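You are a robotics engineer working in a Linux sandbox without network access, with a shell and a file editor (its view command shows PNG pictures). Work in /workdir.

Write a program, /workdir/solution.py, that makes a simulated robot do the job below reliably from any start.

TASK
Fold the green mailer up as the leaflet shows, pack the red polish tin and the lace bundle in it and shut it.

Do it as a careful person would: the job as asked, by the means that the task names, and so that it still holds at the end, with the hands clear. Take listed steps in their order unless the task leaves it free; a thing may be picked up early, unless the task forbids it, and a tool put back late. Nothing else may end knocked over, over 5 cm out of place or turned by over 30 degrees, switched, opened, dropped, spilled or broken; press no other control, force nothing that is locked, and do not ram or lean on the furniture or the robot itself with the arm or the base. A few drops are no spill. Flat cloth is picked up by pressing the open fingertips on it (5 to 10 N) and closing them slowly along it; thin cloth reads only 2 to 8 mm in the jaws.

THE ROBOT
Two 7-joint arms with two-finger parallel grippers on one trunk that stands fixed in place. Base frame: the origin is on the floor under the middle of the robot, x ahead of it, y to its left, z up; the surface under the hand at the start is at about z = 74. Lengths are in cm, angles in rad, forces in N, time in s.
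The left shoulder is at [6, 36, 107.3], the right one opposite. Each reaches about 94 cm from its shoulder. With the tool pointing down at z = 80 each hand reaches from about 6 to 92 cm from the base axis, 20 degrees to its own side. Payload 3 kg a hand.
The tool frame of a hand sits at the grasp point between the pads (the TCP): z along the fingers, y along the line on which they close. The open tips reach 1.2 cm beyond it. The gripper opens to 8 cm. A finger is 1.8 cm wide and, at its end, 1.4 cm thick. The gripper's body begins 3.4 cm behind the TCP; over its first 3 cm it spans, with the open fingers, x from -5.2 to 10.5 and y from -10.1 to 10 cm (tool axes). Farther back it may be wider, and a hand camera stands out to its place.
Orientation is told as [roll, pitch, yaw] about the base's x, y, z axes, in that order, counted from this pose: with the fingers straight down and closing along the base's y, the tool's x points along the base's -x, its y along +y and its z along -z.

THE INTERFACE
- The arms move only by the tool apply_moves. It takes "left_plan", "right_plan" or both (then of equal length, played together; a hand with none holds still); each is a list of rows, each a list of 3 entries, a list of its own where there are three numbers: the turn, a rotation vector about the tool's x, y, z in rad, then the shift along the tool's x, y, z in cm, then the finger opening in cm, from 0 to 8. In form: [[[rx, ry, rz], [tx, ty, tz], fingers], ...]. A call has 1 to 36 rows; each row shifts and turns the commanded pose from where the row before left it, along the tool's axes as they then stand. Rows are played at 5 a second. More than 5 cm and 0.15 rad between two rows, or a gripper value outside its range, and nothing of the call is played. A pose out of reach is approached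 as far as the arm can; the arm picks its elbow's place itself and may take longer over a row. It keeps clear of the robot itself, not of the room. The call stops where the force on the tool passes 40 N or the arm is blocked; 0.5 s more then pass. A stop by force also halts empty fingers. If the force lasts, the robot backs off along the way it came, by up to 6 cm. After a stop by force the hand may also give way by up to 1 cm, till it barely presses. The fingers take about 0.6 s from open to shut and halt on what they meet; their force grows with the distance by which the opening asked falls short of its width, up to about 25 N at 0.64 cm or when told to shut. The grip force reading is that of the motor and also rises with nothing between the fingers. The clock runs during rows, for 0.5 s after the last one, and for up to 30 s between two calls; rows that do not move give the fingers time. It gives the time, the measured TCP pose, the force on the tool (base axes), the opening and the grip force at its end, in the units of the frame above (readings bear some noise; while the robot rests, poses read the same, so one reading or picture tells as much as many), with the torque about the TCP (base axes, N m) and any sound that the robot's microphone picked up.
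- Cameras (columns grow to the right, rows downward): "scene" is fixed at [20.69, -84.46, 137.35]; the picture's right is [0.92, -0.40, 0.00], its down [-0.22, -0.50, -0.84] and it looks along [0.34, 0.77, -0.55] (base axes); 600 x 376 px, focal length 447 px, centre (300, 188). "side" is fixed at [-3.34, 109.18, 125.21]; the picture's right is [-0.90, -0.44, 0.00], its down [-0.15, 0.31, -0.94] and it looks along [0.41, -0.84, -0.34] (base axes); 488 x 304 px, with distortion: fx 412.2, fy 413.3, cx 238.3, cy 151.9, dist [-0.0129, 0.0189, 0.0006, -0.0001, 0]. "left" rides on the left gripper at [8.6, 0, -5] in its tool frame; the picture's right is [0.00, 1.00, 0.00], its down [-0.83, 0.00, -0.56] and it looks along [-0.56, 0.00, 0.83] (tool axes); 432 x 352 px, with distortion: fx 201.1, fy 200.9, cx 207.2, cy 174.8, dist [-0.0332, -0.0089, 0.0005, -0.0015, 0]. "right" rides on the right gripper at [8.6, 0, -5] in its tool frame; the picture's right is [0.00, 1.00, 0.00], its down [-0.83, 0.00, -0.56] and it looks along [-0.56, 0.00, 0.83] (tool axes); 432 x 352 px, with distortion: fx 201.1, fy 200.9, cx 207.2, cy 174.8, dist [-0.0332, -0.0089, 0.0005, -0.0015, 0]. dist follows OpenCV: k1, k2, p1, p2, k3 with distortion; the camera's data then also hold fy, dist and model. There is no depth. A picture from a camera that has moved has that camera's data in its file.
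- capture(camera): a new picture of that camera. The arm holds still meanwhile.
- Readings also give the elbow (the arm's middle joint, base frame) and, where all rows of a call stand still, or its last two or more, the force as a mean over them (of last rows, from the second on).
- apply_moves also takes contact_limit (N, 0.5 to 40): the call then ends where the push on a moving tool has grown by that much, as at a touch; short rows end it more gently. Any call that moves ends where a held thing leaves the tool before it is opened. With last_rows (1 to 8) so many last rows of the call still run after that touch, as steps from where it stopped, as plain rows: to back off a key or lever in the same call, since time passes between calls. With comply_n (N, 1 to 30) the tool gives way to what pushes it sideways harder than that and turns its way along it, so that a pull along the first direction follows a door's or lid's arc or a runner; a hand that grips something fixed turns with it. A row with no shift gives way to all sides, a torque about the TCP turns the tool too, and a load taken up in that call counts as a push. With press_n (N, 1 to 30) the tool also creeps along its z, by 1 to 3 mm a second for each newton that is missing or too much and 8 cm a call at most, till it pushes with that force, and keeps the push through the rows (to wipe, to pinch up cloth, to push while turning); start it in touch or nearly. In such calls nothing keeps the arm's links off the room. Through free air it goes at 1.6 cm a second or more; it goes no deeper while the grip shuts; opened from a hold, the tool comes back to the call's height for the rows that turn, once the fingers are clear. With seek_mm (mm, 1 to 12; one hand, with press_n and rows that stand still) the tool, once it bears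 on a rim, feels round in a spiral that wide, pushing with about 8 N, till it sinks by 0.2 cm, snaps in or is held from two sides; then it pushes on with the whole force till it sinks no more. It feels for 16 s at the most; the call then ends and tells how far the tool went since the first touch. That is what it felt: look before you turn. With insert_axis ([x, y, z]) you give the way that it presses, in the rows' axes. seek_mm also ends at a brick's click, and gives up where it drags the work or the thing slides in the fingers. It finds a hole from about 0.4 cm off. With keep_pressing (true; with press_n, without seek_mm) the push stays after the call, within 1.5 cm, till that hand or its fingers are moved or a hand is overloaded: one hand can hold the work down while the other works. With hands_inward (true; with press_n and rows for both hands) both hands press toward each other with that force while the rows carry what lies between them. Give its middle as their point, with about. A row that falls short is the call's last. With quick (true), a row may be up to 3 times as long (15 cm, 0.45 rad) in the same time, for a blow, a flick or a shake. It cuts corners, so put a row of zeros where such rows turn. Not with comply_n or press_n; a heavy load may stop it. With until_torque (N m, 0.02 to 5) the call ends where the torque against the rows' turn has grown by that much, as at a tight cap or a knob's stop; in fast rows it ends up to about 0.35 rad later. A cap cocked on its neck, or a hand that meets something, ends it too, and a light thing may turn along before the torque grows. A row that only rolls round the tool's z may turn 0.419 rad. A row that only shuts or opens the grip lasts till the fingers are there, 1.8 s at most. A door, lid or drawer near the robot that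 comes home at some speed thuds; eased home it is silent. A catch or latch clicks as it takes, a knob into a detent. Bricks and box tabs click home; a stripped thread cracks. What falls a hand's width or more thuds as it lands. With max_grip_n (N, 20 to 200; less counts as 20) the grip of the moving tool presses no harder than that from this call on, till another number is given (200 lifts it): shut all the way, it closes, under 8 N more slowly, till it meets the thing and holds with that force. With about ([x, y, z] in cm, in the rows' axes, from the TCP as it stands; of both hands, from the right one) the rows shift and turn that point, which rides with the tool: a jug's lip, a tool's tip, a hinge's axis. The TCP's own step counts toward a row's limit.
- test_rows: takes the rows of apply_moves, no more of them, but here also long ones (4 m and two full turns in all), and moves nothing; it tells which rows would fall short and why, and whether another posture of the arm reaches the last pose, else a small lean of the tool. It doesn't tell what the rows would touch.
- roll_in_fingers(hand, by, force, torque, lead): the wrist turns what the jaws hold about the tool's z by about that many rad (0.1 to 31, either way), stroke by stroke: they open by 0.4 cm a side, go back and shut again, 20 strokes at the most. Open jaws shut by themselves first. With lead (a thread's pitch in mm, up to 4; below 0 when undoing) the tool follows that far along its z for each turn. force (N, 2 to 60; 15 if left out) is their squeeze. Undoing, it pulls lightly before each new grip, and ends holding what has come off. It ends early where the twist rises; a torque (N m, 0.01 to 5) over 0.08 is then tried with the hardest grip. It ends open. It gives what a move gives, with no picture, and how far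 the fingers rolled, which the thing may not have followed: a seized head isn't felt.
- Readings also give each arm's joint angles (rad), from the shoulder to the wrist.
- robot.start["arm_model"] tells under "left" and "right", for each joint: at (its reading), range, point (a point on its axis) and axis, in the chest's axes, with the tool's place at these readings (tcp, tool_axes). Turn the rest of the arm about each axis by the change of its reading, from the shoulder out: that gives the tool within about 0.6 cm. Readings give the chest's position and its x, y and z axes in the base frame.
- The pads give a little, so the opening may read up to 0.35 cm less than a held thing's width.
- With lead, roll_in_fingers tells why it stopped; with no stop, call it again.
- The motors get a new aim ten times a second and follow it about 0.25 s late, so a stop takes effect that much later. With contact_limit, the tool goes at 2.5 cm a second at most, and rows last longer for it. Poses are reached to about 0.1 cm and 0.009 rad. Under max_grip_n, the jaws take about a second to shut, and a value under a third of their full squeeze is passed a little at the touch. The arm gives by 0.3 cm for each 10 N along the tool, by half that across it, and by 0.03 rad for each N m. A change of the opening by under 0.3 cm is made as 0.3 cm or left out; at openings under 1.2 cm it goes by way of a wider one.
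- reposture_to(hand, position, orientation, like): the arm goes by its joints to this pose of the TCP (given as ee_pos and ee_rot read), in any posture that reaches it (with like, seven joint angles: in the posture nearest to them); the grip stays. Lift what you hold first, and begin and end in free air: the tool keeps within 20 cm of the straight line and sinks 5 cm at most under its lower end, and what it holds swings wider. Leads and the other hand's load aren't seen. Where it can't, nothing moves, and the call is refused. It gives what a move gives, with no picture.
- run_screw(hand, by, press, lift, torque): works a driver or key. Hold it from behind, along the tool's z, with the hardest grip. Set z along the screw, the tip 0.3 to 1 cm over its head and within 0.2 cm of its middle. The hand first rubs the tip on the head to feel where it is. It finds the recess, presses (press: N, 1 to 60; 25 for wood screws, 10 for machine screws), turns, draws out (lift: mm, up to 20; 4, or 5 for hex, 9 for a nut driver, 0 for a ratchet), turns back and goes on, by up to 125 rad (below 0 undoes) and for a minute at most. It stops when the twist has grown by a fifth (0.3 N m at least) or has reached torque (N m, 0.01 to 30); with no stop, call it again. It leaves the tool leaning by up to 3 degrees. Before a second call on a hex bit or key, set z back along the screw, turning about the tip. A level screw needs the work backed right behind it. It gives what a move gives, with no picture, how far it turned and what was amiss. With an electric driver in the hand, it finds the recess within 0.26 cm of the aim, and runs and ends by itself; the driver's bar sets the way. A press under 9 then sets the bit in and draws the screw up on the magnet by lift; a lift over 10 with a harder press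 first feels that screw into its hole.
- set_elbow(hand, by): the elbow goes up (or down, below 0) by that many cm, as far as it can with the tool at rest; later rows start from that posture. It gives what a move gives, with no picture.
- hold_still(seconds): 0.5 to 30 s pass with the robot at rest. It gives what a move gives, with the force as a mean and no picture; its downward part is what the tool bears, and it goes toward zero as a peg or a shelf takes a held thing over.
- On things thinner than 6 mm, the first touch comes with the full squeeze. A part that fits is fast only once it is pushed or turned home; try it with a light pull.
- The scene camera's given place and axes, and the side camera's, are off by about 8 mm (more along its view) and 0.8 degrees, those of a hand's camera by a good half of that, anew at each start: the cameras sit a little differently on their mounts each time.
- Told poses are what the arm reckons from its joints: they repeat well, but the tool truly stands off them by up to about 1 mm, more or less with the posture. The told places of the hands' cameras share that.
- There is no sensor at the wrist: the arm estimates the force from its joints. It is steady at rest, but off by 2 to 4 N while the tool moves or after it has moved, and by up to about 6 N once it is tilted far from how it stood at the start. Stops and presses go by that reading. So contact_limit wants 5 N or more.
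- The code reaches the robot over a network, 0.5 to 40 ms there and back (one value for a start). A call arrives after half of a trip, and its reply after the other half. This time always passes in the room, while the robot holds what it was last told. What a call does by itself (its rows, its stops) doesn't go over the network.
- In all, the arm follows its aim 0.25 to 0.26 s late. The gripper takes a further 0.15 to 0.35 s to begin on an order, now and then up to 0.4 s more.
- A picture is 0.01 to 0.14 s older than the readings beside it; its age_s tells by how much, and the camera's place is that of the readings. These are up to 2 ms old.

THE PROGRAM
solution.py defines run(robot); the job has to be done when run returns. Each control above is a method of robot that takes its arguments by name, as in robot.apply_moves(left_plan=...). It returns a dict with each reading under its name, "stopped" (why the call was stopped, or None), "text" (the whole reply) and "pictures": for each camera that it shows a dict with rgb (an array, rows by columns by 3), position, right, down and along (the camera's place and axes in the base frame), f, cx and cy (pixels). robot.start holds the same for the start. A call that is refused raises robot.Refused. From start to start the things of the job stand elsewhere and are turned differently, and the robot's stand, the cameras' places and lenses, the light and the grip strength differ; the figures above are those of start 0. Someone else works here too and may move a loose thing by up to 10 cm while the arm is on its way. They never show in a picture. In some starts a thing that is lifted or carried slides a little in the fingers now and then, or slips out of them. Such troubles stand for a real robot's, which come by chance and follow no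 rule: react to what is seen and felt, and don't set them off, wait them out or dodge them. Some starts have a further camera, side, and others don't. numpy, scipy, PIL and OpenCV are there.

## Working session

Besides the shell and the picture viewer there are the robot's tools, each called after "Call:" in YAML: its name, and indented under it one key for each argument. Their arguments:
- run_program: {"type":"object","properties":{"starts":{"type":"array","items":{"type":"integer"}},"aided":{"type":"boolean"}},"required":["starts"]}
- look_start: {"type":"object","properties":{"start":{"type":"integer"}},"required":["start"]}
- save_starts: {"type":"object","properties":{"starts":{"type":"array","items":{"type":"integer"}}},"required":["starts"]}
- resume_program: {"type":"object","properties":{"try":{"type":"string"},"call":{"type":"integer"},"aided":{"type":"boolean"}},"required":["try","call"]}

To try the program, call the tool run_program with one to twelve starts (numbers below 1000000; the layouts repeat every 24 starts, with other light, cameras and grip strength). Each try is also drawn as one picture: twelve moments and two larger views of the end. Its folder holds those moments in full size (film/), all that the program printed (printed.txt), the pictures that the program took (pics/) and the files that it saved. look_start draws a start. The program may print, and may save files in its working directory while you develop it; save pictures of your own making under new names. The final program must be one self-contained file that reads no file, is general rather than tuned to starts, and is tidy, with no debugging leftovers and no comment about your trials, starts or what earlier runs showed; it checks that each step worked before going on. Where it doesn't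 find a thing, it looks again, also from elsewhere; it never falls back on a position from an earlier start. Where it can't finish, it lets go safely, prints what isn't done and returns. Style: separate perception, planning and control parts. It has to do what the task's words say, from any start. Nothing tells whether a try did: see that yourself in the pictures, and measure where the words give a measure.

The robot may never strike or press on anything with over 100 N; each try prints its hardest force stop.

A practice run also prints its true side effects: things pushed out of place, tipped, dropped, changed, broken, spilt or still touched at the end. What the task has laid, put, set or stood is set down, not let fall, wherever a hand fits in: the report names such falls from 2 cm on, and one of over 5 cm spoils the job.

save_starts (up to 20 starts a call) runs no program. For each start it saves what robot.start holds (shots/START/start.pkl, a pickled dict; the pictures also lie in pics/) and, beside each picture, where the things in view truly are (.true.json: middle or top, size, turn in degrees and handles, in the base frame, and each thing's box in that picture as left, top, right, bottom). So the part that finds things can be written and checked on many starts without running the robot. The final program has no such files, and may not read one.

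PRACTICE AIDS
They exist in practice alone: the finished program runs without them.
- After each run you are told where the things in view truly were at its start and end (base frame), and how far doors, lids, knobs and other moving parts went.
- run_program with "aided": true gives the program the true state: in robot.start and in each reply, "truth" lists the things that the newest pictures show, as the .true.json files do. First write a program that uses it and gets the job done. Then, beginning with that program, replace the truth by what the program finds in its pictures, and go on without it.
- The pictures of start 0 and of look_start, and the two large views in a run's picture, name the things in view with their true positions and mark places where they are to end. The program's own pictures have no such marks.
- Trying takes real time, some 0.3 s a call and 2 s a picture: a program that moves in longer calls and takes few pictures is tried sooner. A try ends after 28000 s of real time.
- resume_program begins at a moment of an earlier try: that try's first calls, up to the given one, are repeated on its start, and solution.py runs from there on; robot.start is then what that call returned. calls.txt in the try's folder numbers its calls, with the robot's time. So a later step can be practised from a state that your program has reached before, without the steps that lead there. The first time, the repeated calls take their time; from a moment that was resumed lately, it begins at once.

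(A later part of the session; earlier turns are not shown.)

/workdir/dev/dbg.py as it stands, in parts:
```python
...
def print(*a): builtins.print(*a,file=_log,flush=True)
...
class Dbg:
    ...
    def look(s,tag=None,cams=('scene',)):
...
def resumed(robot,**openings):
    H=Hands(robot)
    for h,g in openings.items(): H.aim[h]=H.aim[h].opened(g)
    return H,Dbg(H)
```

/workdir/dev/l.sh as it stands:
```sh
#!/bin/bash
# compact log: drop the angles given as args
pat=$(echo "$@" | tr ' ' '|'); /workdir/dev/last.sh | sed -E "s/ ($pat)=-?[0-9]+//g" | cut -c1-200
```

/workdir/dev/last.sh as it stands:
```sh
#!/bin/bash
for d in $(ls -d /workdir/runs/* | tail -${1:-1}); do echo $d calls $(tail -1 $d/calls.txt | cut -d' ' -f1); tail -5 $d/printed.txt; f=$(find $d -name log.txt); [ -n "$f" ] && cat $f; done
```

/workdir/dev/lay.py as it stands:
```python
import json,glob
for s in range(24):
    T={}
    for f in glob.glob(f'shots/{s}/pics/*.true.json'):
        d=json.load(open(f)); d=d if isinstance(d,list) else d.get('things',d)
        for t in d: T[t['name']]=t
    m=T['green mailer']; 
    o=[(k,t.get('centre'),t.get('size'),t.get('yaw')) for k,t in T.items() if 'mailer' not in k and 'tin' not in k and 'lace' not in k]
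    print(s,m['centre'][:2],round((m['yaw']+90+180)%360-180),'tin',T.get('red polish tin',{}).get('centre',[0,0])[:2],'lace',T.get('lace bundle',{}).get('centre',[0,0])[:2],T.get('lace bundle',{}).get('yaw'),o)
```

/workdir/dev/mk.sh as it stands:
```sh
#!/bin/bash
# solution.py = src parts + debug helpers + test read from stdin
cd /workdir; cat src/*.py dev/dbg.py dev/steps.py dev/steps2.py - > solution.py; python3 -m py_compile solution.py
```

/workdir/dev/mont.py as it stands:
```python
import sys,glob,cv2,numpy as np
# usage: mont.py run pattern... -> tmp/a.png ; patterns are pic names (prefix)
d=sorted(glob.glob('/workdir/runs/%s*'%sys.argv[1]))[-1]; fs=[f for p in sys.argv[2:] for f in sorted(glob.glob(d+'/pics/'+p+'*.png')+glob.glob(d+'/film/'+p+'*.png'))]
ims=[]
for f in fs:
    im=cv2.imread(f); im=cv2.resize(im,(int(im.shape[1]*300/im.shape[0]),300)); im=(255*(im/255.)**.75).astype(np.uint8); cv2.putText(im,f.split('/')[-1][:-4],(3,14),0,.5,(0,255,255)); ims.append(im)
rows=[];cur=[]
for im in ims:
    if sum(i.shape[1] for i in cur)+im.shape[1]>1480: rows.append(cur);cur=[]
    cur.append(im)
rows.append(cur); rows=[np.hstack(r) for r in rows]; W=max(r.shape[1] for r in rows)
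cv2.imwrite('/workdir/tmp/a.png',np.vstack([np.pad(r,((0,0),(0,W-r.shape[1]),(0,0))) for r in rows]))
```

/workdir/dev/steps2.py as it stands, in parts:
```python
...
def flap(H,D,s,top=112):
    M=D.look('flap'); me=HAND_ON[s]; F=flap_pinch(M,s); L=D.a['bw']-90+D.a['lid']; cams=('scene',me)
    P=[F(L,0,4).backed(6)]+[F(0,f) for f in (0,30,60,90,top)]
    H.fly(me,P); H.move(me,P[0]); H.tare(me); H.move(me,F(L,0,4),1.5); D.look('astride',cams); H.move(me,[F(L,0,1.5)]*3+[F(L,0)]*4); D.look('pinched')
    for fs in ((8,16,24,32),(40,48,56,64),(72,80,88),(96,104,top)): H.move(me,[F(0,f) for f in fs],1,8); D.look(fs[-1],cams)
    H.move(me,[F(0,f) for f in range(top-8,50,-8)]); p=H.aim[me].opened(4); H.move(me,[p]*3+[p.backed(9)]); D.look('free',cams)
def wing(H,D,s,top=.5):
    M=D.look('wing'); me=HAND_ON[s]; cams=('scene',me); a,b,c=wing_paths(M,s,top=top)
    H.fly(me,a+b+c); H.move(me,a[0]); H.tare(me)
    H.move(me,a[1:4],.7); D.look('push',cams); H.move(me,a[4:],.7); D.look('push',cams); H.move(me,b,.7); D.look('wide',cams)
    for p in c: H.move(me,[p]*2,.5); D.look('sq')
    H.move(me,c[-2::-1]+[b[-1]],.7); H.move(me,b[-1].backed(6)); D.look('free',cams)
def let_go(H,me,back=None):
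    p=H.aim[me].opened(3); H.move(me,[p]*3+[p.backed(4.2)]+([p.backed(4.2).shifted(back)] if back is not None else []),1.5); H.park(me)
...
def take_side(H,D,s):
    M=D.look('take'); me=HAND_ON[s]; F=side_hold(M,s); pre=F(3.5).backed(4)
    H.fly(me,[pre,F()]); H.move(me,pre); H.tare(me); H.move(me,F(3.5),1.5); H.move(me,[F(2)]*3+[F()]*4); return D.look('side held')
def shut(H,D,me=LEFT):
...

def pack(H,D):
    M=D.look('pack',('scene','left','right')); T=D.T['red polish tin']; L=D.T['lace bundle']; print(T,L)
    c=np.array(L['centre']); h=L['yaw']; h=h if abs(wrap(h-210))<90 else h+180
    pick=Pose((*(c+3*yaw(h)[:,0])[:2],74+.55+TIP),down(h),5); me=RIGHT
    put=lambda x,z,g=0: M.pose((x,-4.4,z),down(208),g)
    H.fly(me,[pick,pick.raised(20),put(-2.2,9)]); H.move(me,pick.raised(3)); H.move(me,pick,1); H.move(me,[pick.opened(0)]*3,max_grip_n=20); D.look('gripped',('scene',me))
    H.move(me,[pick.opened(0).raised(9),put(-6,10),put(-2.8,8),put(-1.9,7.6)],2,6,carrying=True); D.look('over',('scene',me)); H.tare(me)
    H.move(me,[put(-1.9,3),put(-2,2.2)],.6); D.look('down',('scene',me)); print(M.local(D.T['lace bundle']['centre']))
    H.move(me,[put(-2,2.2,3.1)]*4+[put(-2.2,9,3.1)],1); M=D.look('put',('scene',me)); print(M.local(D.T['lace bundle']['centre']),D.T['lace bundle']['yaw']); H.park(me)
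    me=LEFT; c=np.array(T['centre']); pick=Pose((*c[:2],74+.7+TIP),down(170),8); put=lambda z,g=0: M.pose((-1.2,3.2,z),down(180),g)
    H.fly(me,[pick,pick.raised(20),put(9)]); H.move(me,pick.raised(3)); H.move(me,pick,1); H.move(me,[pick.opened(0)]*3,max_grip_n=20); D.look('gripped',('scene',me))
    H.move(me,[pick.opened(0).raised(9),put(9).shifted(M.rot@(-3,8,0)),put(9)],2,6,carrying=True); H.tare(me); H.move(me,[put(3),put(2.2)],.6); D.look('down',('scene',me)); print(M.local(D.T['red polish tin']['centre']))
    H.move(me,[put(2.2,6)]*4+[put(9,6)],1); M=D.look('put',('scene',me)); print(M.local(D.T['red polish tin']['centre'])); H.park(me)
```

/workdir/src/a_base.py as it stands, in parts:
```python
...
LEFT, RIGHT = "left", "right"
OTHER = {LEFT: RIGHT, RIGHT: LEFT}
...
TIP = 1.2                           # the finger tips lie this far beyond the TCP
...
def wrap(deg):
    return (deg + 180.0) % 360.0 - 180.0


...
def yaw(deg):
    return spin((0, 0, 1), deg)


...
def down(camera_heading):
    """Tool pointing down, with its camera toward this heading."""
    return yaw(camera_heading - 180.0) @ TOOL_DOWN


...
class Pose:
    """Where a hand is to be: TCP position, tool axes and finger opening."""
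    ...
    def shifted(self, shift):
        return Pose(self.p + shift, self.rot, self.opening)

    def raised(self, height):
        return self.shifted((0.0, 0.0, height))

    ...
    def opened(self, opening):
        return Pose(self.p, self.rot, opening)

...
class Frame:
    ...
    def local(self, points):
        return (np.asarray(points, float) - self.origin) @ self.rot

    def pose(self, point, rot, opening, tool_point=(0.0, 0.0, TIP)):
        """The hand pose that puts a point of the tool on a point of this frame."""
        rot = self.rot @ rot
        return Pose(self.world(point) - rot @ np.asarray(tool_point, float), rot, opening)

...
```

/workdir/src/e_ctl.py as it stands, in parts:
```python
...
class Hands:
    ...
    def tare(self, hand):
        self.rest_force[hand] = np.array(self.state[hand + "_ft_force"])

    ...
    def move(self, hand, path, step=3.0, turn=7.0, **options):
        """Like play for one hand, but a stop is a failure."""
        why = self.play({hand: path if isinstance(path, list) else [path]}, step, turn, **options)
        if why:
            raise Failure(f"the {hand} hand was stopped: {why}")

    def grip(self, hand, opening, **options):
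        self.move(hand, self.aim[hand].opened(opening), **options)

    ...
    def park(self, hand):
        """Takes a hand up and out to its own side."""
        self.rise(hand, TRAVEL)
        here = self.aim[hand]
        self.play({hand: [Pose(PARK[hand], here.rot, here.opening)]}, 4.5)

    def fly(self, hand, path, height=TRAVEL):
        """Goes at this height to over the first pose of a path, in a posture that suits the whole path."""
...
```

```bash
cd /workdir; cat shots/13/pics/*scene*.true.json | head -c 5000; ls shots/13/pics; python3 dev/lay.py
```

```text
{"time_s": 0.0, "things": [{"name": "green mailer", "centre": [51.3, 9.3, 74.1], "size": [19.6, 11.3, 0.3], "yaw": -83.0, "tilt": 0, "foot_top_z": [74.0, 74.3], "box": [186, 174, 263, 231]}, {"name": "red polish tin", "centre": [58.0, 37.8, 75.0], "size": [5.4, 5.4, 2.0], "yaw": -47.0, "tilt": 0, "foot_top_z": [74.0, 76.0], "box": [207, 131, 226, 146]}, {"name": "green mailer inside", "top": [51.7, 9.4, 74.3], "size": [15.2, 8.6], "yaw": -83.0}, {"name": "lace bundle", "centre": [46.5, -24.9, 74.8], "size": [10.2, 2.4, 1.7], "yaw": -71.0, "tilt": 0, "foot_top_z": [74.0, 75.7], "box": [232, 286, 273, 326]}, {"name": "green mailer right back ear", "centre": [61.3, -1.5, 74.1], "handles": [[61.2, -3.5, 74.1]], "moves": "turns", "axis": [-0.99, -0.12, 0.0], "pivot": [61.2, 1.0, 74.1], "now": 0.0, "shut_open": [90.0, 0.0], "box": [264, 206, 291, 226]}, {"name": "green mailer right inner wall", "centre": [53.7, -10.4, 74.1], "handles": [[54.0, -12.7, 74.1]], "moves": "turns", "axis": [-0.99, -0.12, 0.0], "pivot": [53.3, -7.4, 74.1], "now": 0.0, "shut_open": [90.0, 0.0], "box": [232, 232, 290, 266]}, {"name": "green mailer right wall top", "centre": [53.3, -7.0, 74.1], "moves": "turns", "axis": [-0.99, -0.12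, 0.0], "pivot": [53.2, -6.7, 74.1], "now": 0.0, "shut_open": [90.0, 0.0], "box": [231, 230, 277, 249]}, {"name": "green mailer right lid wing", "centre": [70.0, 0.5, 74.1], "handles": [[71.4, -1.6, 74.1]], "moves": "turns", "axis": [-0.99, -0.12, 0.0], "pivot": [69.5, 2.8, 74.1], "now": 0.0, "shut_open": [90.0, 0.0], "box": [286, 191, 327, 210]}, {"name": "green mailer right outer wall", "centre": [52.8, -3.6, 74.1], "moves": "turns", "axis": [-0.99, -0.12, 0.0], "pivot": [52.5, -0.4, 74.1], "now": -0.0, "shut_open": [90.0, 0.0], "box": [217, 215, 277, 248]}, {"name": "green mailer left inner wall", "centre": [48.8, 29.1, 74.1], "handles": [[48.5, 31.4, 74.1]], "moves": "turns", "axis": [0.99, 0.12, 0.0], "pivot": [49.2, 26.0, 74.1], "now": 0.0, "shut_open": [90.0, 0.0], "box": [170, 152, 216, 173]}, {"name": "green mailer left wall top", "centre": [49.2, 25.7, 74.1], "moves": "turns", "axis": [0.99, 0.12, 0.0], "pivot": [49.3, 25.3, 74.1], "now": 0.0, "shut_open": [90.0, 0.0], "box": [177, 162, 217, 174]}, {"name": "green mailer left back ear", "centre": [58.4, 22.3, 74.1], "handles": [[57.8, 24.2, 74.1]], "moves": "turns", "axis": [0.99, 0.12, 0.0], "pivot": [58.9, 19.8, 74.1], "now": 0.0, "shut_open": [90.0, 0.0], "box": [222, 161, 249, 174]}, {"name": "green mailer left outer wall", "centre": [49.7, 22.2, 74.1], "moves": "turns", "axis": [0.99, 0.12, 0.0], "pivot": [50.1, 19.1, 74.1], "now": -0.0, "shut_open": [90.0, 0.0], "box": [177, 163, 228, 187]}, {"name": "leaflet", "centre": [84.8, -32.5, 87.3], "size": [42.0, 19.3, 26.5], "yaw": -77.0, "tilt": 0, "foot_top_z": [74.0, 100.5], "box": [342, 109, 600, 375]}, {"name": "green mailer left lid wing", "centre": [67.3, 22.4, 74.1], "handles": [[68.1, 24.8, 74.1]], "moves": "turns", "axis": [0.99, 0.12, 0.0], "pivot":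 [67.3, 20.1, 74.1], "now": 0.0, "shut_open": [90.0, 0.0], "box": [252, 152, 286, 169]}, {"name": "green mailer right front ear", "centre": [44.1, -3.6, 74.1], "handles": [[44.7, -5.5, 74.1]], "moves": "turns", "axis": [-0.99, -0.12, 0.0], "pivot": [43.6, -1.2, 74.1], "now": -0.0, "shut_open": [90.0, 0.0], "box": [191, 231, 224, 251]}]}000_left.json
000_left.png
000_left.true.json
000_right.json
000_right.png
000_right.true.json
000_scene.json
000_scene.png
000_scene.true.json
000_side.json
000_side.png
000_side.true.json
0 [45.2, 10.8] 18 tin [51.6, 37.5] lace [63.2, -5.1] -134.0 []
1 [36.1, 15.2] -11 tin [46.0, 44.6] lace [31.0, -27.7] -114.0 []
2 [37.9, -9.0] 20 tin [40.4, 20.0] lace [43.0, -40.1] -10.0 [('leaflet', [72.3, -36.6, 87.3], [42.0, 19.3, 26.5], -109.0)]
3 [48.9, 0.7] -15 tin [37.0, 31.4] lace [39.7, -38.5] 166.0 [('leaflet', [76.3, -37.6, 87.3], [42.0, 19.3, 26.5], -89.0)]
4 [58.8, 7.1] 21 tin [69.5, 38.4] lace [57.2, -29.5] -106.0 [('leaflet', [93.4, -29.8, 87.3], [42.0, 19.3, 26.5], -100.0)]
5 [41.1, -2.9] -26 tin [60.8, 14.4] lace [43.9, -31.8] 168.0 []
6 [60.2, 6.4] -17 tin [39.2, 31.8] lace [63.4, -25.1] -164.0 []
7 [51.4, -6.1] -16 tin [32.7, 30.9] lace [31.3, -23.5] -19.0 [('leaflet', [72.3, -48.1, 87.3], [42.0, 19.3, 26.5], -106.0)]
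8 [36.2, 13.1] 1 tin [54.9, 34.0] lace [46.4, -27.3] -149.0 [('leaflet', [72.3, -35.2, 87.3], [42.0, 19.3, 26.5], -88.0)]
9 [56.8, -2.3] -71 tin [35.7, 28.0] lace [46.5, -35.4] -51.0 []
10 [41.2, -2.3] 7 tin [48.1, 31.0] lace [47.3, -33.5] 84.0 [('leaflet', [69.8, -42.1, 87.3], [42.0, 19.3, 26.5], -92.0)]
11 [62.7, 10.0] -95 tin [46.9, 38.6] lace [63.5, -34.2] 172.0 [('leaflet', [86.5, -22.2, 87.3], [42.0, 19.3, 26.5], -96.0)]
12 [40.9, -5.8] -33 tin [49.5, 28.5] lace [40.7, -33.5] 159.0 []
13 [51.3, 9.3] 7 tin [58.0, 37.8] lace [46.5, -24.9] -71.0 [('leaflet', [84.8, -32.5, 87.3], [42.0, 19.3, 26.5], -77.0)]
14 [51.5, 13.9] -18 tin [43.6, 38.0] lace [58.6, -27.9] -2.0 []
15 [60.6, -3.2] 42 tin [54.9, 27.0] lace [55.6, -26.7] -2.0 [('leaflet', [87.8, -40.8, 87.3], [42.0, 19.3, 26.5], -94.0)]
16 [44.8, 4.0] -15 tin [38.6, 31.1] lace [30.0, -27.7] -136.0 [('leaflet', [65.7, -38.3, 87.3], [42.0, 19.3, 26.5], -72.0)]
17 [58.5, 4.9] 66 tin [36.1, 23.4] lace [62.3, -19.7] -25.0 [('leaflet', [80.7, -39.3, 87.3], [42.0, 19.3, 26.5], -86.0)]
18 [43.8, -13.4] -8 tin [66.3, 5.8] lace [37.0, -40.6] 150.0 []
19 [45.0, -11.1] 121 tin [44.2, 27.6] lace [53.5, -33.6] -28.0 [('leaflet', [79.2, -45.0, 87.3], [42.0, 19.3, 26.5], -108.0)]
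20 [52.4, -9.2] 119 tin [65.8, 25.8] lace [55.7, -30.8] 176.0 []
21 [55.3, 9.7] 153 tin [62.4, 41.3] lace [36.3, -34.9] 18.0 [('leaflet', [74.1, -35.2, 87.3], [42.0, 19.3, 26.5], -81.0)]
22 [54.4, 1.3] 7 tin [65.2, 25.1] lace [53.3, -37.0] -75.0 []
23 [45.3, 2.1] 115 tin [38.9, 41.0] lace [40.7, -28.3] -73.0 []
```

```bash
cd /workdir; dev/last.sh | cut -c1-400; ls runs/075*/pics runs/075*/film; tail -12 runs/075*/calls.txt | cut -c1-200
```

```text
/workdir/runs/075_start13 calls 521
pack | fw=90 liw=91 low=90 lwt=88 rfe=90 row=90 rwt=89 | 51.9 10.0 z74.1 yaw0 tilt0 | L[ 1  1 -1]/2.99 R[0 0 0]/2.95 t467
{'name': 'red polish tin', 'centre': [58.0, 37.8, 75.0], 'size': [5.4, 5.4, 2.0], 'yaw': -47.0, 'tilt': 0, 'foot_top_z': [74.0, 76.0]} {'name': 'lace bundle', 'centre': [46.5, -24.9, 74.8], 'size': [10.2, 2.4, 1.7], 'yaw': -71.0, 'tilt': 0, 'foot_top_z': [74.0, 75.7]}
   fly right 0.70 0.46 [-1.53  1.16  2.08  2.32 -0.93  1.63 -0.99]
                                ~~~~^^^^^
  File "solution.py", line 833, in pack
    H.fly(me,[pick,pick.raised(20),put(-2.2,9)]); H.move(me,pick.raised(3)); H.move(me,pick,1); H.move(me,[pick.opened(0)]*3,max_grip_n=20); D.look('gripped',('scene',me))
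                                                                                                ~~~~~~^^^^^^^^^^^^^^^^^^^^^^^^^^^^^^^^^^^^^
  File "solution.py", line 285, in move
    raise Failure(f"the {hand} hand was stopped: {why}")
<run_path>.Failure: the right hand was stopped: stopped in row 1 (right hand): the force on the tool passed its limit at 48 N (the readings are from after the stop); the commanded pose is now the measured one

runs/075_start13/film:
00_458s.png
01_458s.png
02_458s.png
03_458s.png
04_458s.png
05_458s.png
06_467s.png
07_467s.png
08_467s.png
09_467s.png
10_477s.png
11_477s.png

runs/075_start13/pics:
562_scene.json
562_scene.png
568_scene.json
568_scene.png
569_left.json
569_left.png
570_right.json
570_right.png
510 463.4 s apply_moves
511 464.9 s apply_moves
512 467.4 s apply_moves
513 467.4 s capture
514 467.4 s capture
515 467.4 s capture
516 468.1 s apply_moves
517 471.3 s reposture_to
518 472.7 s apply_moves
519 475.0 s apply_moves
520 476.1 s apply_moves
521 477.0 s apply_moves
```

View /workdir/shots/13/pics/000_scene.png

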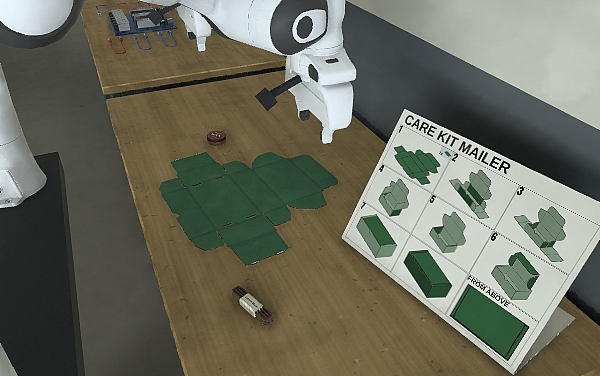

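```bash
cd /workdir; python3 dev/mont.py 075 10_ 11_ 568 570; tail -30 runs/075*/printed.txt | cut -c1-300; ls runs/075*
```

```text
calls.txt
film
film.png
log.txt
pics
printed.txt
solution.py
states.txt
```

View /workdir/tmp/a.png

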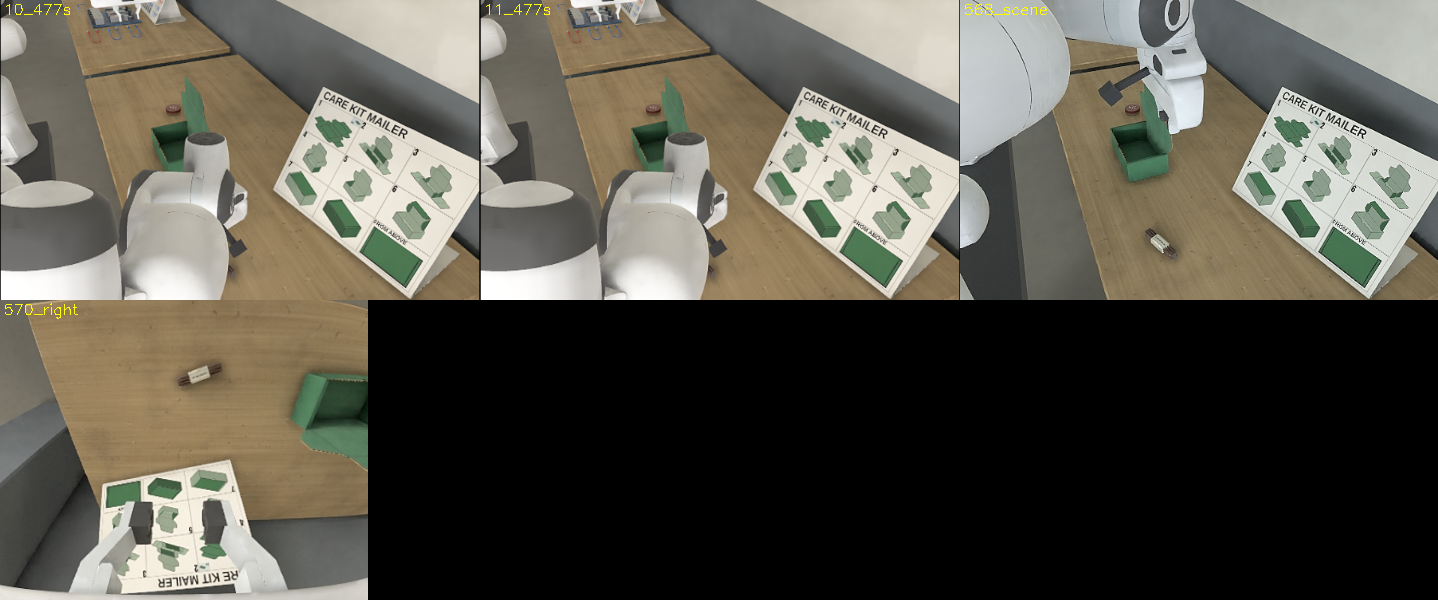

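```bash
cd /workdir; python3 - <<'E'
s=open('dev/steps2.py').read()
i=s.index('def pack(H,D):')
s=s[:i]+'''def pack(H,D):
    M=D.look('pack',('scene','left','right')); me=RIGHT
    def lace():
        L=D.T['lace bundle']; c=np.array(L['centre']); h=L['yaw']; h=h if abs(wrap(h-210))<90 else h+180; print(L)
        return Pose((*(c+3*yaw(h)[:,0])[:2],74+.55+TIP),down(h),5)
    pick=lace()
    put=lambda x,z,g=0: M.pose((x,-4.4,z),down(208),g)
    H.fly(me,[pick,pick.raised(20),put(-2.2,9)]); H.move(me,pick.raised(8)); D.look('above',('scene',me)); pick=lace(); H.move(me,pick.raised(3)); D.look('above',('scene',me)); H.tare(me); H.move(me,pick,1); D.look('astride',('scene',me)); lace(); H.move(me,[pick.opened(0)]*3,max_grip_n=20); D.look('gripped',('scene',me))
    H.move(me,[pick.opened(0).raised(9),put(-6,10),put(-2.8,8),put(-1.9,7.6)],2,6,carrying=True); D.look('over',('scene',me)); H.tare(me)
    H.move(me,[put(-1.9,3),put(-2,2.2)],.6); D.look('down',('scene',me)); print(M.local(D.T['lace bundle']['centre']))
    H.move(me,[put(-2,2.2,3.1)]*4+[put(-2.2,9,3.1)],1); M=D.look('put',('scene',me)); print(M.local(D.T['lace bundle']['centre']),D.T['lace bundle']['yaw']); H.park(me)
    me=LEFT
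    def tin(): print(D.T['red polish tin']); return Pose((*D.T['red polish tin']['centre'][:2],74+.7+TIP),down(170),8)
    put=lambda z,g=0: M.pose((-1.2,3.2,z),down(180),g); pick=tin()
    H.fly(me,[pick,pick.raised(20),put(9)]); H.move(me,pick.raised(8)); D.look('above',('scene',me)); pick=tin(); H.move(me,pick.raised(3)); H.move(me,pick,1); H.move(me,[pick.opened(0)]*3,max_grip_n=20); D.look('gripped',('scene',me))
    H.move(me,[pick.opened(0).raised(9),put(9).shifted(M.rot@(-3,8,0)),put(9)],2,6,carrying=True); H.tare(me); H.move(me,[put(3),put(2.2)],.6); D.look('down',('scene',me)); print(M.local(D.T['red polish tin']['centre']))
    H.move(me,[put(2.2,6)]*4+[put(9,6)],1); M=D.look('put',('scene',me)); print(M.local(D.T['red polish tin']['centre'])); H.park(me)
    for h in OTHER: H.grip(h,3,max_grip_n=200)
'''
open('dev/steps2.py','w').write(s)
E
dev/mk.sh <<E
@guarded
def run(robot):
    H,D=resumed(robot,left=0,right=3)
    H.park(RIGHT); let_go(H,LEFT); pack(H,D)
    take_side(H,D,-1); flap(H,D,1,108); wing(H,D,1); H.park(LEFT); let_go(H,RIGHT); take_side(H,D,1); wing(H,D,-1); H.park(RIGHT); let_go(H,LEFT); shut(H,D)
E
```

```text
(no output)
```

Call:
resume_program:
  try: "067_start13"
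  call: 507
  aided: true

```text
start 13: the program ran to its end; ended at 478 s after 21 calls; force stops 1, the hardest at 54 N; side effects: none; picture: runs/076_start13/film.png
truly, at the start (base frame, cm): green mailer middle [51.3, 9.3, 74.1], turned -83.0 degrees; red polish tin middle [58.0, 37.8, 75.0], turned -47.0 degrees; green mailer inside top [51.7, 9.4, 74.3], turned -83.0 degrees; lace bundle middle [46.5, -24.9, 74.8], turned -71.0 degrees; green mailer right back ear middle [61.3, -1.5, 74.1], turned to 0.0 degrees (shut 90.0, open 0.0); green mailer right inner wall middle [53.7, -10.4, 74.1], turned to 0.0 degrees (shut 90.0, open 0.0); green mailer right wall top middle [53.3, -7.0, 74.1], turned to 0.0 degrees (shut 90.0, open 0.0); green mailer right lid wing middle [70.0, 0.5, 74.1], turned to 0.0 degrees (shut 90.0, open 0.0); green mailer right outer wall middle [52.8, -3.6, 74.1], turned to -0.0 degrees (shut 90.0, open 0.0); green mailer left inner wall middle [48.8, 29.1, 74.1], turned to 0.0 degrees (shut 90.0, open 0.0); green mailer left wall top middle [49.2, 25.7, 74.1], turned to 0.0 degrees (shut 90.0, open 0.0); green mailer left back ear middle [58.4, 22.3, 74.1], turned to 0.0 degrees (shut 90.0, open 0.0); green mailer left outer wall middle [49.7, 22.2, 74.1], turned to -0.0 degrees (shut 90.0, open 0.0); leaflet middle [84.8, -32.5, 87.3], turned -77.0 degrees; green mailer left lid wing middle [67.3, 22.4, 74.1], turned to 0.0 degrees (shut 90.0, open 0.0); green mailer right front ear middle [44.1, -3.6, 74.1], turned to -0.0 degrees (shut 90.0, open 0.0)
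truly, at the end (base frame, cm): green mailer middle [51.9, 10.0, 74.1], turned -90.0 degrees; red polish tin middle [58.0, 37.8, 75.0], turned -47.0 degrees; green mailer inside top [52.3, 10.0, 74.3], turned -90.0 degrees; lace bundle middle [48.0, -31.1, 74.8], turned -73.0 degrees; green mailer right outer wall middle [51.9, 0.1, 77.3], turned to 89.6 degrees (shut 90.0, open 0.0); green mailer right wall top middle [51.9, 0.5, 80.5], turned to 88.9 degrees (shut 90.0, open 0.0); green mailer right inner wall middle [51.9, 0.8, 77.4], turned to 90.5 degrees (shut 90.0, open 0.0); green mailer right lid wing middle [57.5, -1.1, 86.0], turned to 0.5 degrees (shut 90.0, open 0.0); green mailer left lid wing middle [57.7, 21.0, 86.0], turned to -1.0 degrees (shut 90.0, open 0.0); green mailer left wall top middle [52.0, 19.5, 80.5], turned to 88.3 degrees (shut 90.0, open 0.0); green mailer tuck flap middle [57.6, 10.0, 94.2], turned to 1.0 degrees (shut 90.0, open 0.0); leaflet middle [84.8, -32.5, 87.3], turned -77.0 degrees; green mailer front wall middle [46.3, 10.0, 77.3], turned to 89.9 degrees (shut 90.0, open 0.0); green mailer left outer wall middle [52.0, 19.8, 77.3], turned to 89.6 degrees (shut 90.0, open 0.0); green mailer left inner wall middle [52.0, 19.1, 77.4], turned to 91.1 degrees (shut 90.0, open 0.0); green mailer back wall middle [57.6, 10.0, 77.3], turned to 89.3 degrees (shut 90.0, open 0.0)
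truly, parts that move: green mailer right back ear turns from 90 (shut) to 0 (open) degrees: 0 at the start, 0 to 0 on the way, 0 at the end; green mailer right inner wall turns from 90 (shut) to 0 (open) degrees: 0 at the start, 0 to 90.5 on the way, 90.5 at the end; green mailer right wall top turns from 90 (shut) to 0 (open) degrees: 0 at the start, 0 to 88.9 on the way, 88.9 at the end; green mailer right lid wing turns from 90 (shut) to 0 (open) degrees: 0 at the start, 0 to 0.5 on the way, 0.5 at the end; green mailer right outer wall turns from 90 (shut) to 0 (open) degrees: -0 at the start, -0 to 89.6 on the way, 89.6 at the end; green mailer left inner wall turns from 90 (shut) to 0 (open) degrees: 0 at the start, 0 to 91.1 on the way, 91.1 at the end; green mailer left wall top turns from 90 (shut) to 0 (open) degrees: 0 at the start, 0 to 88.3 on the way, 88.3 at the end; green mailer left back ear turns from 90 (shut) to 0 (open) degrees: 0 at the start, 0 to 0 on the way, 0 at the end
```

```bash
cd /workdir; dev/l.sh liw low lwt rfe row rwt riw lfe lbe rbe fw | grep -v '^    grip'
```

```text
/workdir/runs/076_start13 calls 528
pack | | 51.9 10.0 z74.1 yaw0 tilt0 | L[ 1  1 -2]/2.99 R[ 0  0 -1]/2.95 t467
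{'name': 'lace bundle', 'centre': [46.5, -24.9, 74.8], 'size': [10.2, 2.4, 1.7], 'yaw': -71.0, 'tilt': 0, 'foot_top_z': [74.0, 75.7]}
   fly right 0.70 0.47 [-1.53  1.16  2.08  2.32 -0.93  1.63 -0.99]
above | | 51.9 10.0 z74.1 yaw0 tilt0 | L[1 2 0]/2.99 R[ 1  0 -1]/4.97 t475
{'name': 'lace bundle', 'centre': [46.5, -24.9, 74.8], 'size': [10.2, 2.4, 1.7], 'yaw': -71.0, 'tilt': 0, 'foot_top_z': [74.0, 75.7]}
above | bw=89 | 51.9 10.0 z74.1 yaw0 tilt0 | L[0 2 0]/2.99 R[ 0  0 -1]/4.97 t476
astride | bw=89 | 51.9 10.0 z74.1 yaw0 tilt0 | L[1 1 0]/2.99 R[-2 -5 32]/5.04 t477
{'name': 'lace bundle', 'centre': [47.0, -31.5, 74.8], 'size': [10.2, 2.4, 1.7], 'yaw': -72.0, 'tilt': 0, 'foot_top_z': [74.0, 75.7]}
e',('scene',me)); lace(); H.move(me,[pick.opened(0)]*3,max_grip_n=20); D.look('gripped',('scene',me))
                                                                                                                                                                                                        
  File "solution.py", line 285, in move
    raise Failure(f"the {hand} hand was stopped: {why}")
<run_path>.Failure: the right hand was stopped: stopped in row 1 (right hand): the force on the tool passed its limit at 54 N (the readings are from after the stop); the commanded pose is now the meas
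```

```bash
cd /workdir; ls runs/076*/pics; python3 dev/mont.py 076 '*right'; tail -8 runs/076*/calls.txt
```

```text
562_scene.json
562_scene.png
568_scene.json
568_scene.png
569_left.json
569_left.png
570_right.json
570_right.png
575_scene.json
575_scene.png
576_right.json
576_right.png
578_scene.json
578_scene.png
579_right.json
579_right.png
581_scene.json
581_scene.png
582_right.json
582_right.png
521 475.4 s capture
522 476.3 s apply_moves
523 476.3 s capture
524 476.3 s capture
525 477.4 s apply_moves
526 477.4 s capture
527 477.4 s capture
528 478.3 s apply_moves
```

View /workdir/tmp/a.png

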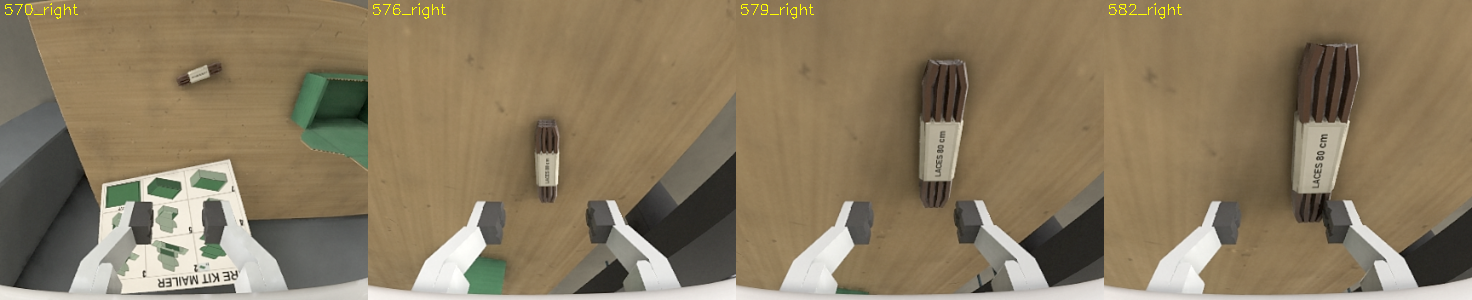

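```bash
cd /workdir
python3 - <<'E'
s=open('dev/steps2.py').read()
s=s.replace("pick=lace(); H.move(me,pick.raised(3)); D.look('above',('scene',me));","pick=lace(); H.move(me,pick.raised(3)); D.look('above',('scene',me)); pick=lace(); H.move(me,pick.raised(3));")
s=s.replace("pick=tin(); H.move(me,pick.raised(3)); H.move(me,pick,1);","pick=tin(); H.move(me,pick.raised(3)); D.look('above',(me,)); pick=tin(); H.move(me,pick.raised(3)); H.move(me,pick,1);")
open('dev/steps2.py','w').write(s)
E
dev/mk.sh <<E
@guarded
def run(robot):
    H,D=resumed(robot,left=0,right=3)
    H.park(RIGHT); let_go(H,LEFT); pack(H,D)
    take_side(H,D,-1); flap(H,D,1,108); wing(H,D,1); H.park(LEFT); let_go(H,RIGHT); take_side(H,D,1); wing(H,D,-1); H.park(RIGHT); let_go(H,LEFT); shut(H,D)
E
```

```text
(no output)
```

Call:
resume_program:
  try: "067_start13"
  call: 507
  aided: true

```text
start 13: the program ran to its end; ended at 676 s after 219 calls; force stops 0; side effects: none; picture: runs/077_start13/film.png
truly, at the start (base frame, cm): green mailer middle [51.3, 9.3, 74.1], turned -83.0 degrees; red polish tin middle [58.0, 37.8, 75.0], turned -47.0 degrees; green mailer inside top [51.7, 9.4, 74.3], turned -83.0 degrees; lace bundle middle [46.5, -24.9, 74.8], turned -71.0 degrees; green mailer right back ear middle [61.3, -1.5, 74.1], turned to 0.0 degrees (shut 90.0, open 0.0); green mailer right inner wall middle [53.7, -10.4, 74.1], turned to 0.0 degrees (shut 90.0, open 0.0); green mailer right wall top middle [53.3, -7.0, 74.1], turned to 0.0 degrees (shut 90.0, open 0.0); green mailer right lid wing middle [70.0, 0.5, 74.1], turned to 0.0 degrees (shut 90.0, open 0.0); green mailer right outer wall middle [52.8, -3.6, 74.1], turned to -0.0 degrees (shut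 90.0, open 0.0); green mailer left inner wall middle [48.8, 29.1, 74.1], turned to 0.0 degrees (shut 90.0, open 0.0); green mailer left wall top middle [49.2, 25.7, 74.1], turned to 0.0 degrees (shut 90.0, open 0.0); green mailer left back ear middle [58.4, 22.3, 74.1], turned to 0.0 degrees (shut 90.0, open 0.0); green mailer left outer wall middle [49.7, 22.2, 74.1], turned to -0.0 degrees (shut 90.0, open 0.0); leaflet middle [84.8, -32.5, 87.3], turned -77.0 degrees; green mailer left lid wing middle [67.3, 22.4, 74.1], turned to 0.0 degrees (shut 90.0, open 0.0); green mailer right front ear middle [44.1, -3.6, 74.1], turned to -0.0 degrees (shut 90.0, open 0.0)
truly, at the end (base frame, cm): green mailer middle [51.8, 9.9, 74.1], turned -90.0 degrees; red polish tin middle [50.5, 13.3, 75.3], turned -36.0 degrees; lace bundle middle [51.8, 6.9, 75.1], turned -153.0 degrees; green mailer tuck flap middle [45.9, 9.9, 86.5], turned to 51.3 degrees (shut 90.0, open 0.0); green mailer lid middle [53.0, 9.9, 83.8], turned to 51.2 degrees (shut 90.0, open 0.0); green mailer left lid wing middle [51.5, 18.4, 82.0], turned to 95.4 degrees (shut 90.0, open 0.0); green mailer right lid wing middle [51.6, 1.4, 82.0], turned to 94.8 degrees (shut 90.0, open 0.0); green mailer left wall top middle [51.8, 19.4, 80.5], turned to 86.6 degrees (shut 90.0, open 0.0); green mailer right wall top middle [51.9, 0.4, 80.5], turned to 87.0 degrees (shut 90.0, open 0.0); green mailer front wall middle [46.2, 9.9, 77.3], turned to 90.8 degrees (shut 90.0, open 0.0); green mailer back wall middle [57.4, 9.9, 77.3], turned to 91.2 degrees (shut 90.0, open 0.0); green mailer left inner wall middle [51.8, 19.0, 77.4], turned to 92.7 degrees (shut 90.0, open 0.0); green mailer left outer wall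 middle [51.8, 19.8, 77.3], turned to 89.6 degrees (shut 90.0, open 0.0); green mailer right outer wall middle [51.9, 0.1, 77.3], turned to 89.6 degrees (shut 90.0, open 0.0)
truly, parts that move: green mailer right back ear turns from 90 (shut) to 0 (open) degrees: 0 at the start, 0 to 90 on the way, 90 at the end; green mailer right inner wall turns from 90 (shut) to 0 (open) degrees: 0 at the start, 0 to 92.4 on the way, 92.4 at the end; green mailer right wall top turns from 90 (shut) to 0 (open) degrees: 0 at the start, 0 to 88.9 on the way, 87 at the end; green mailer right lid wing turns from 90 (shut) to 0 (open) degrees: 0 at the start, 0 to 172 on the way, 94.8 at the end; green mailer right outer wall turns from 90 (shut) to 0 (open) degrees: -0 at the start, -0 to 90.4 on the way, 89.6 at the end; green mailer left inner wall turns from 90 (shut) to 0 (open) degrees: 0 at the start, 0 to 92.7 on the way, 92.7 at the end; green mailer left wall top turns from 90 (shut) to 0 (open) degrees: 0 at the start, 0 to 88.3 on the way, 86.6 at the end; green mailer left back ear turns from 90 (shut) to 0 (open) degrees: 0 at the start, 0 to 90 on the way, 90 at the end
```

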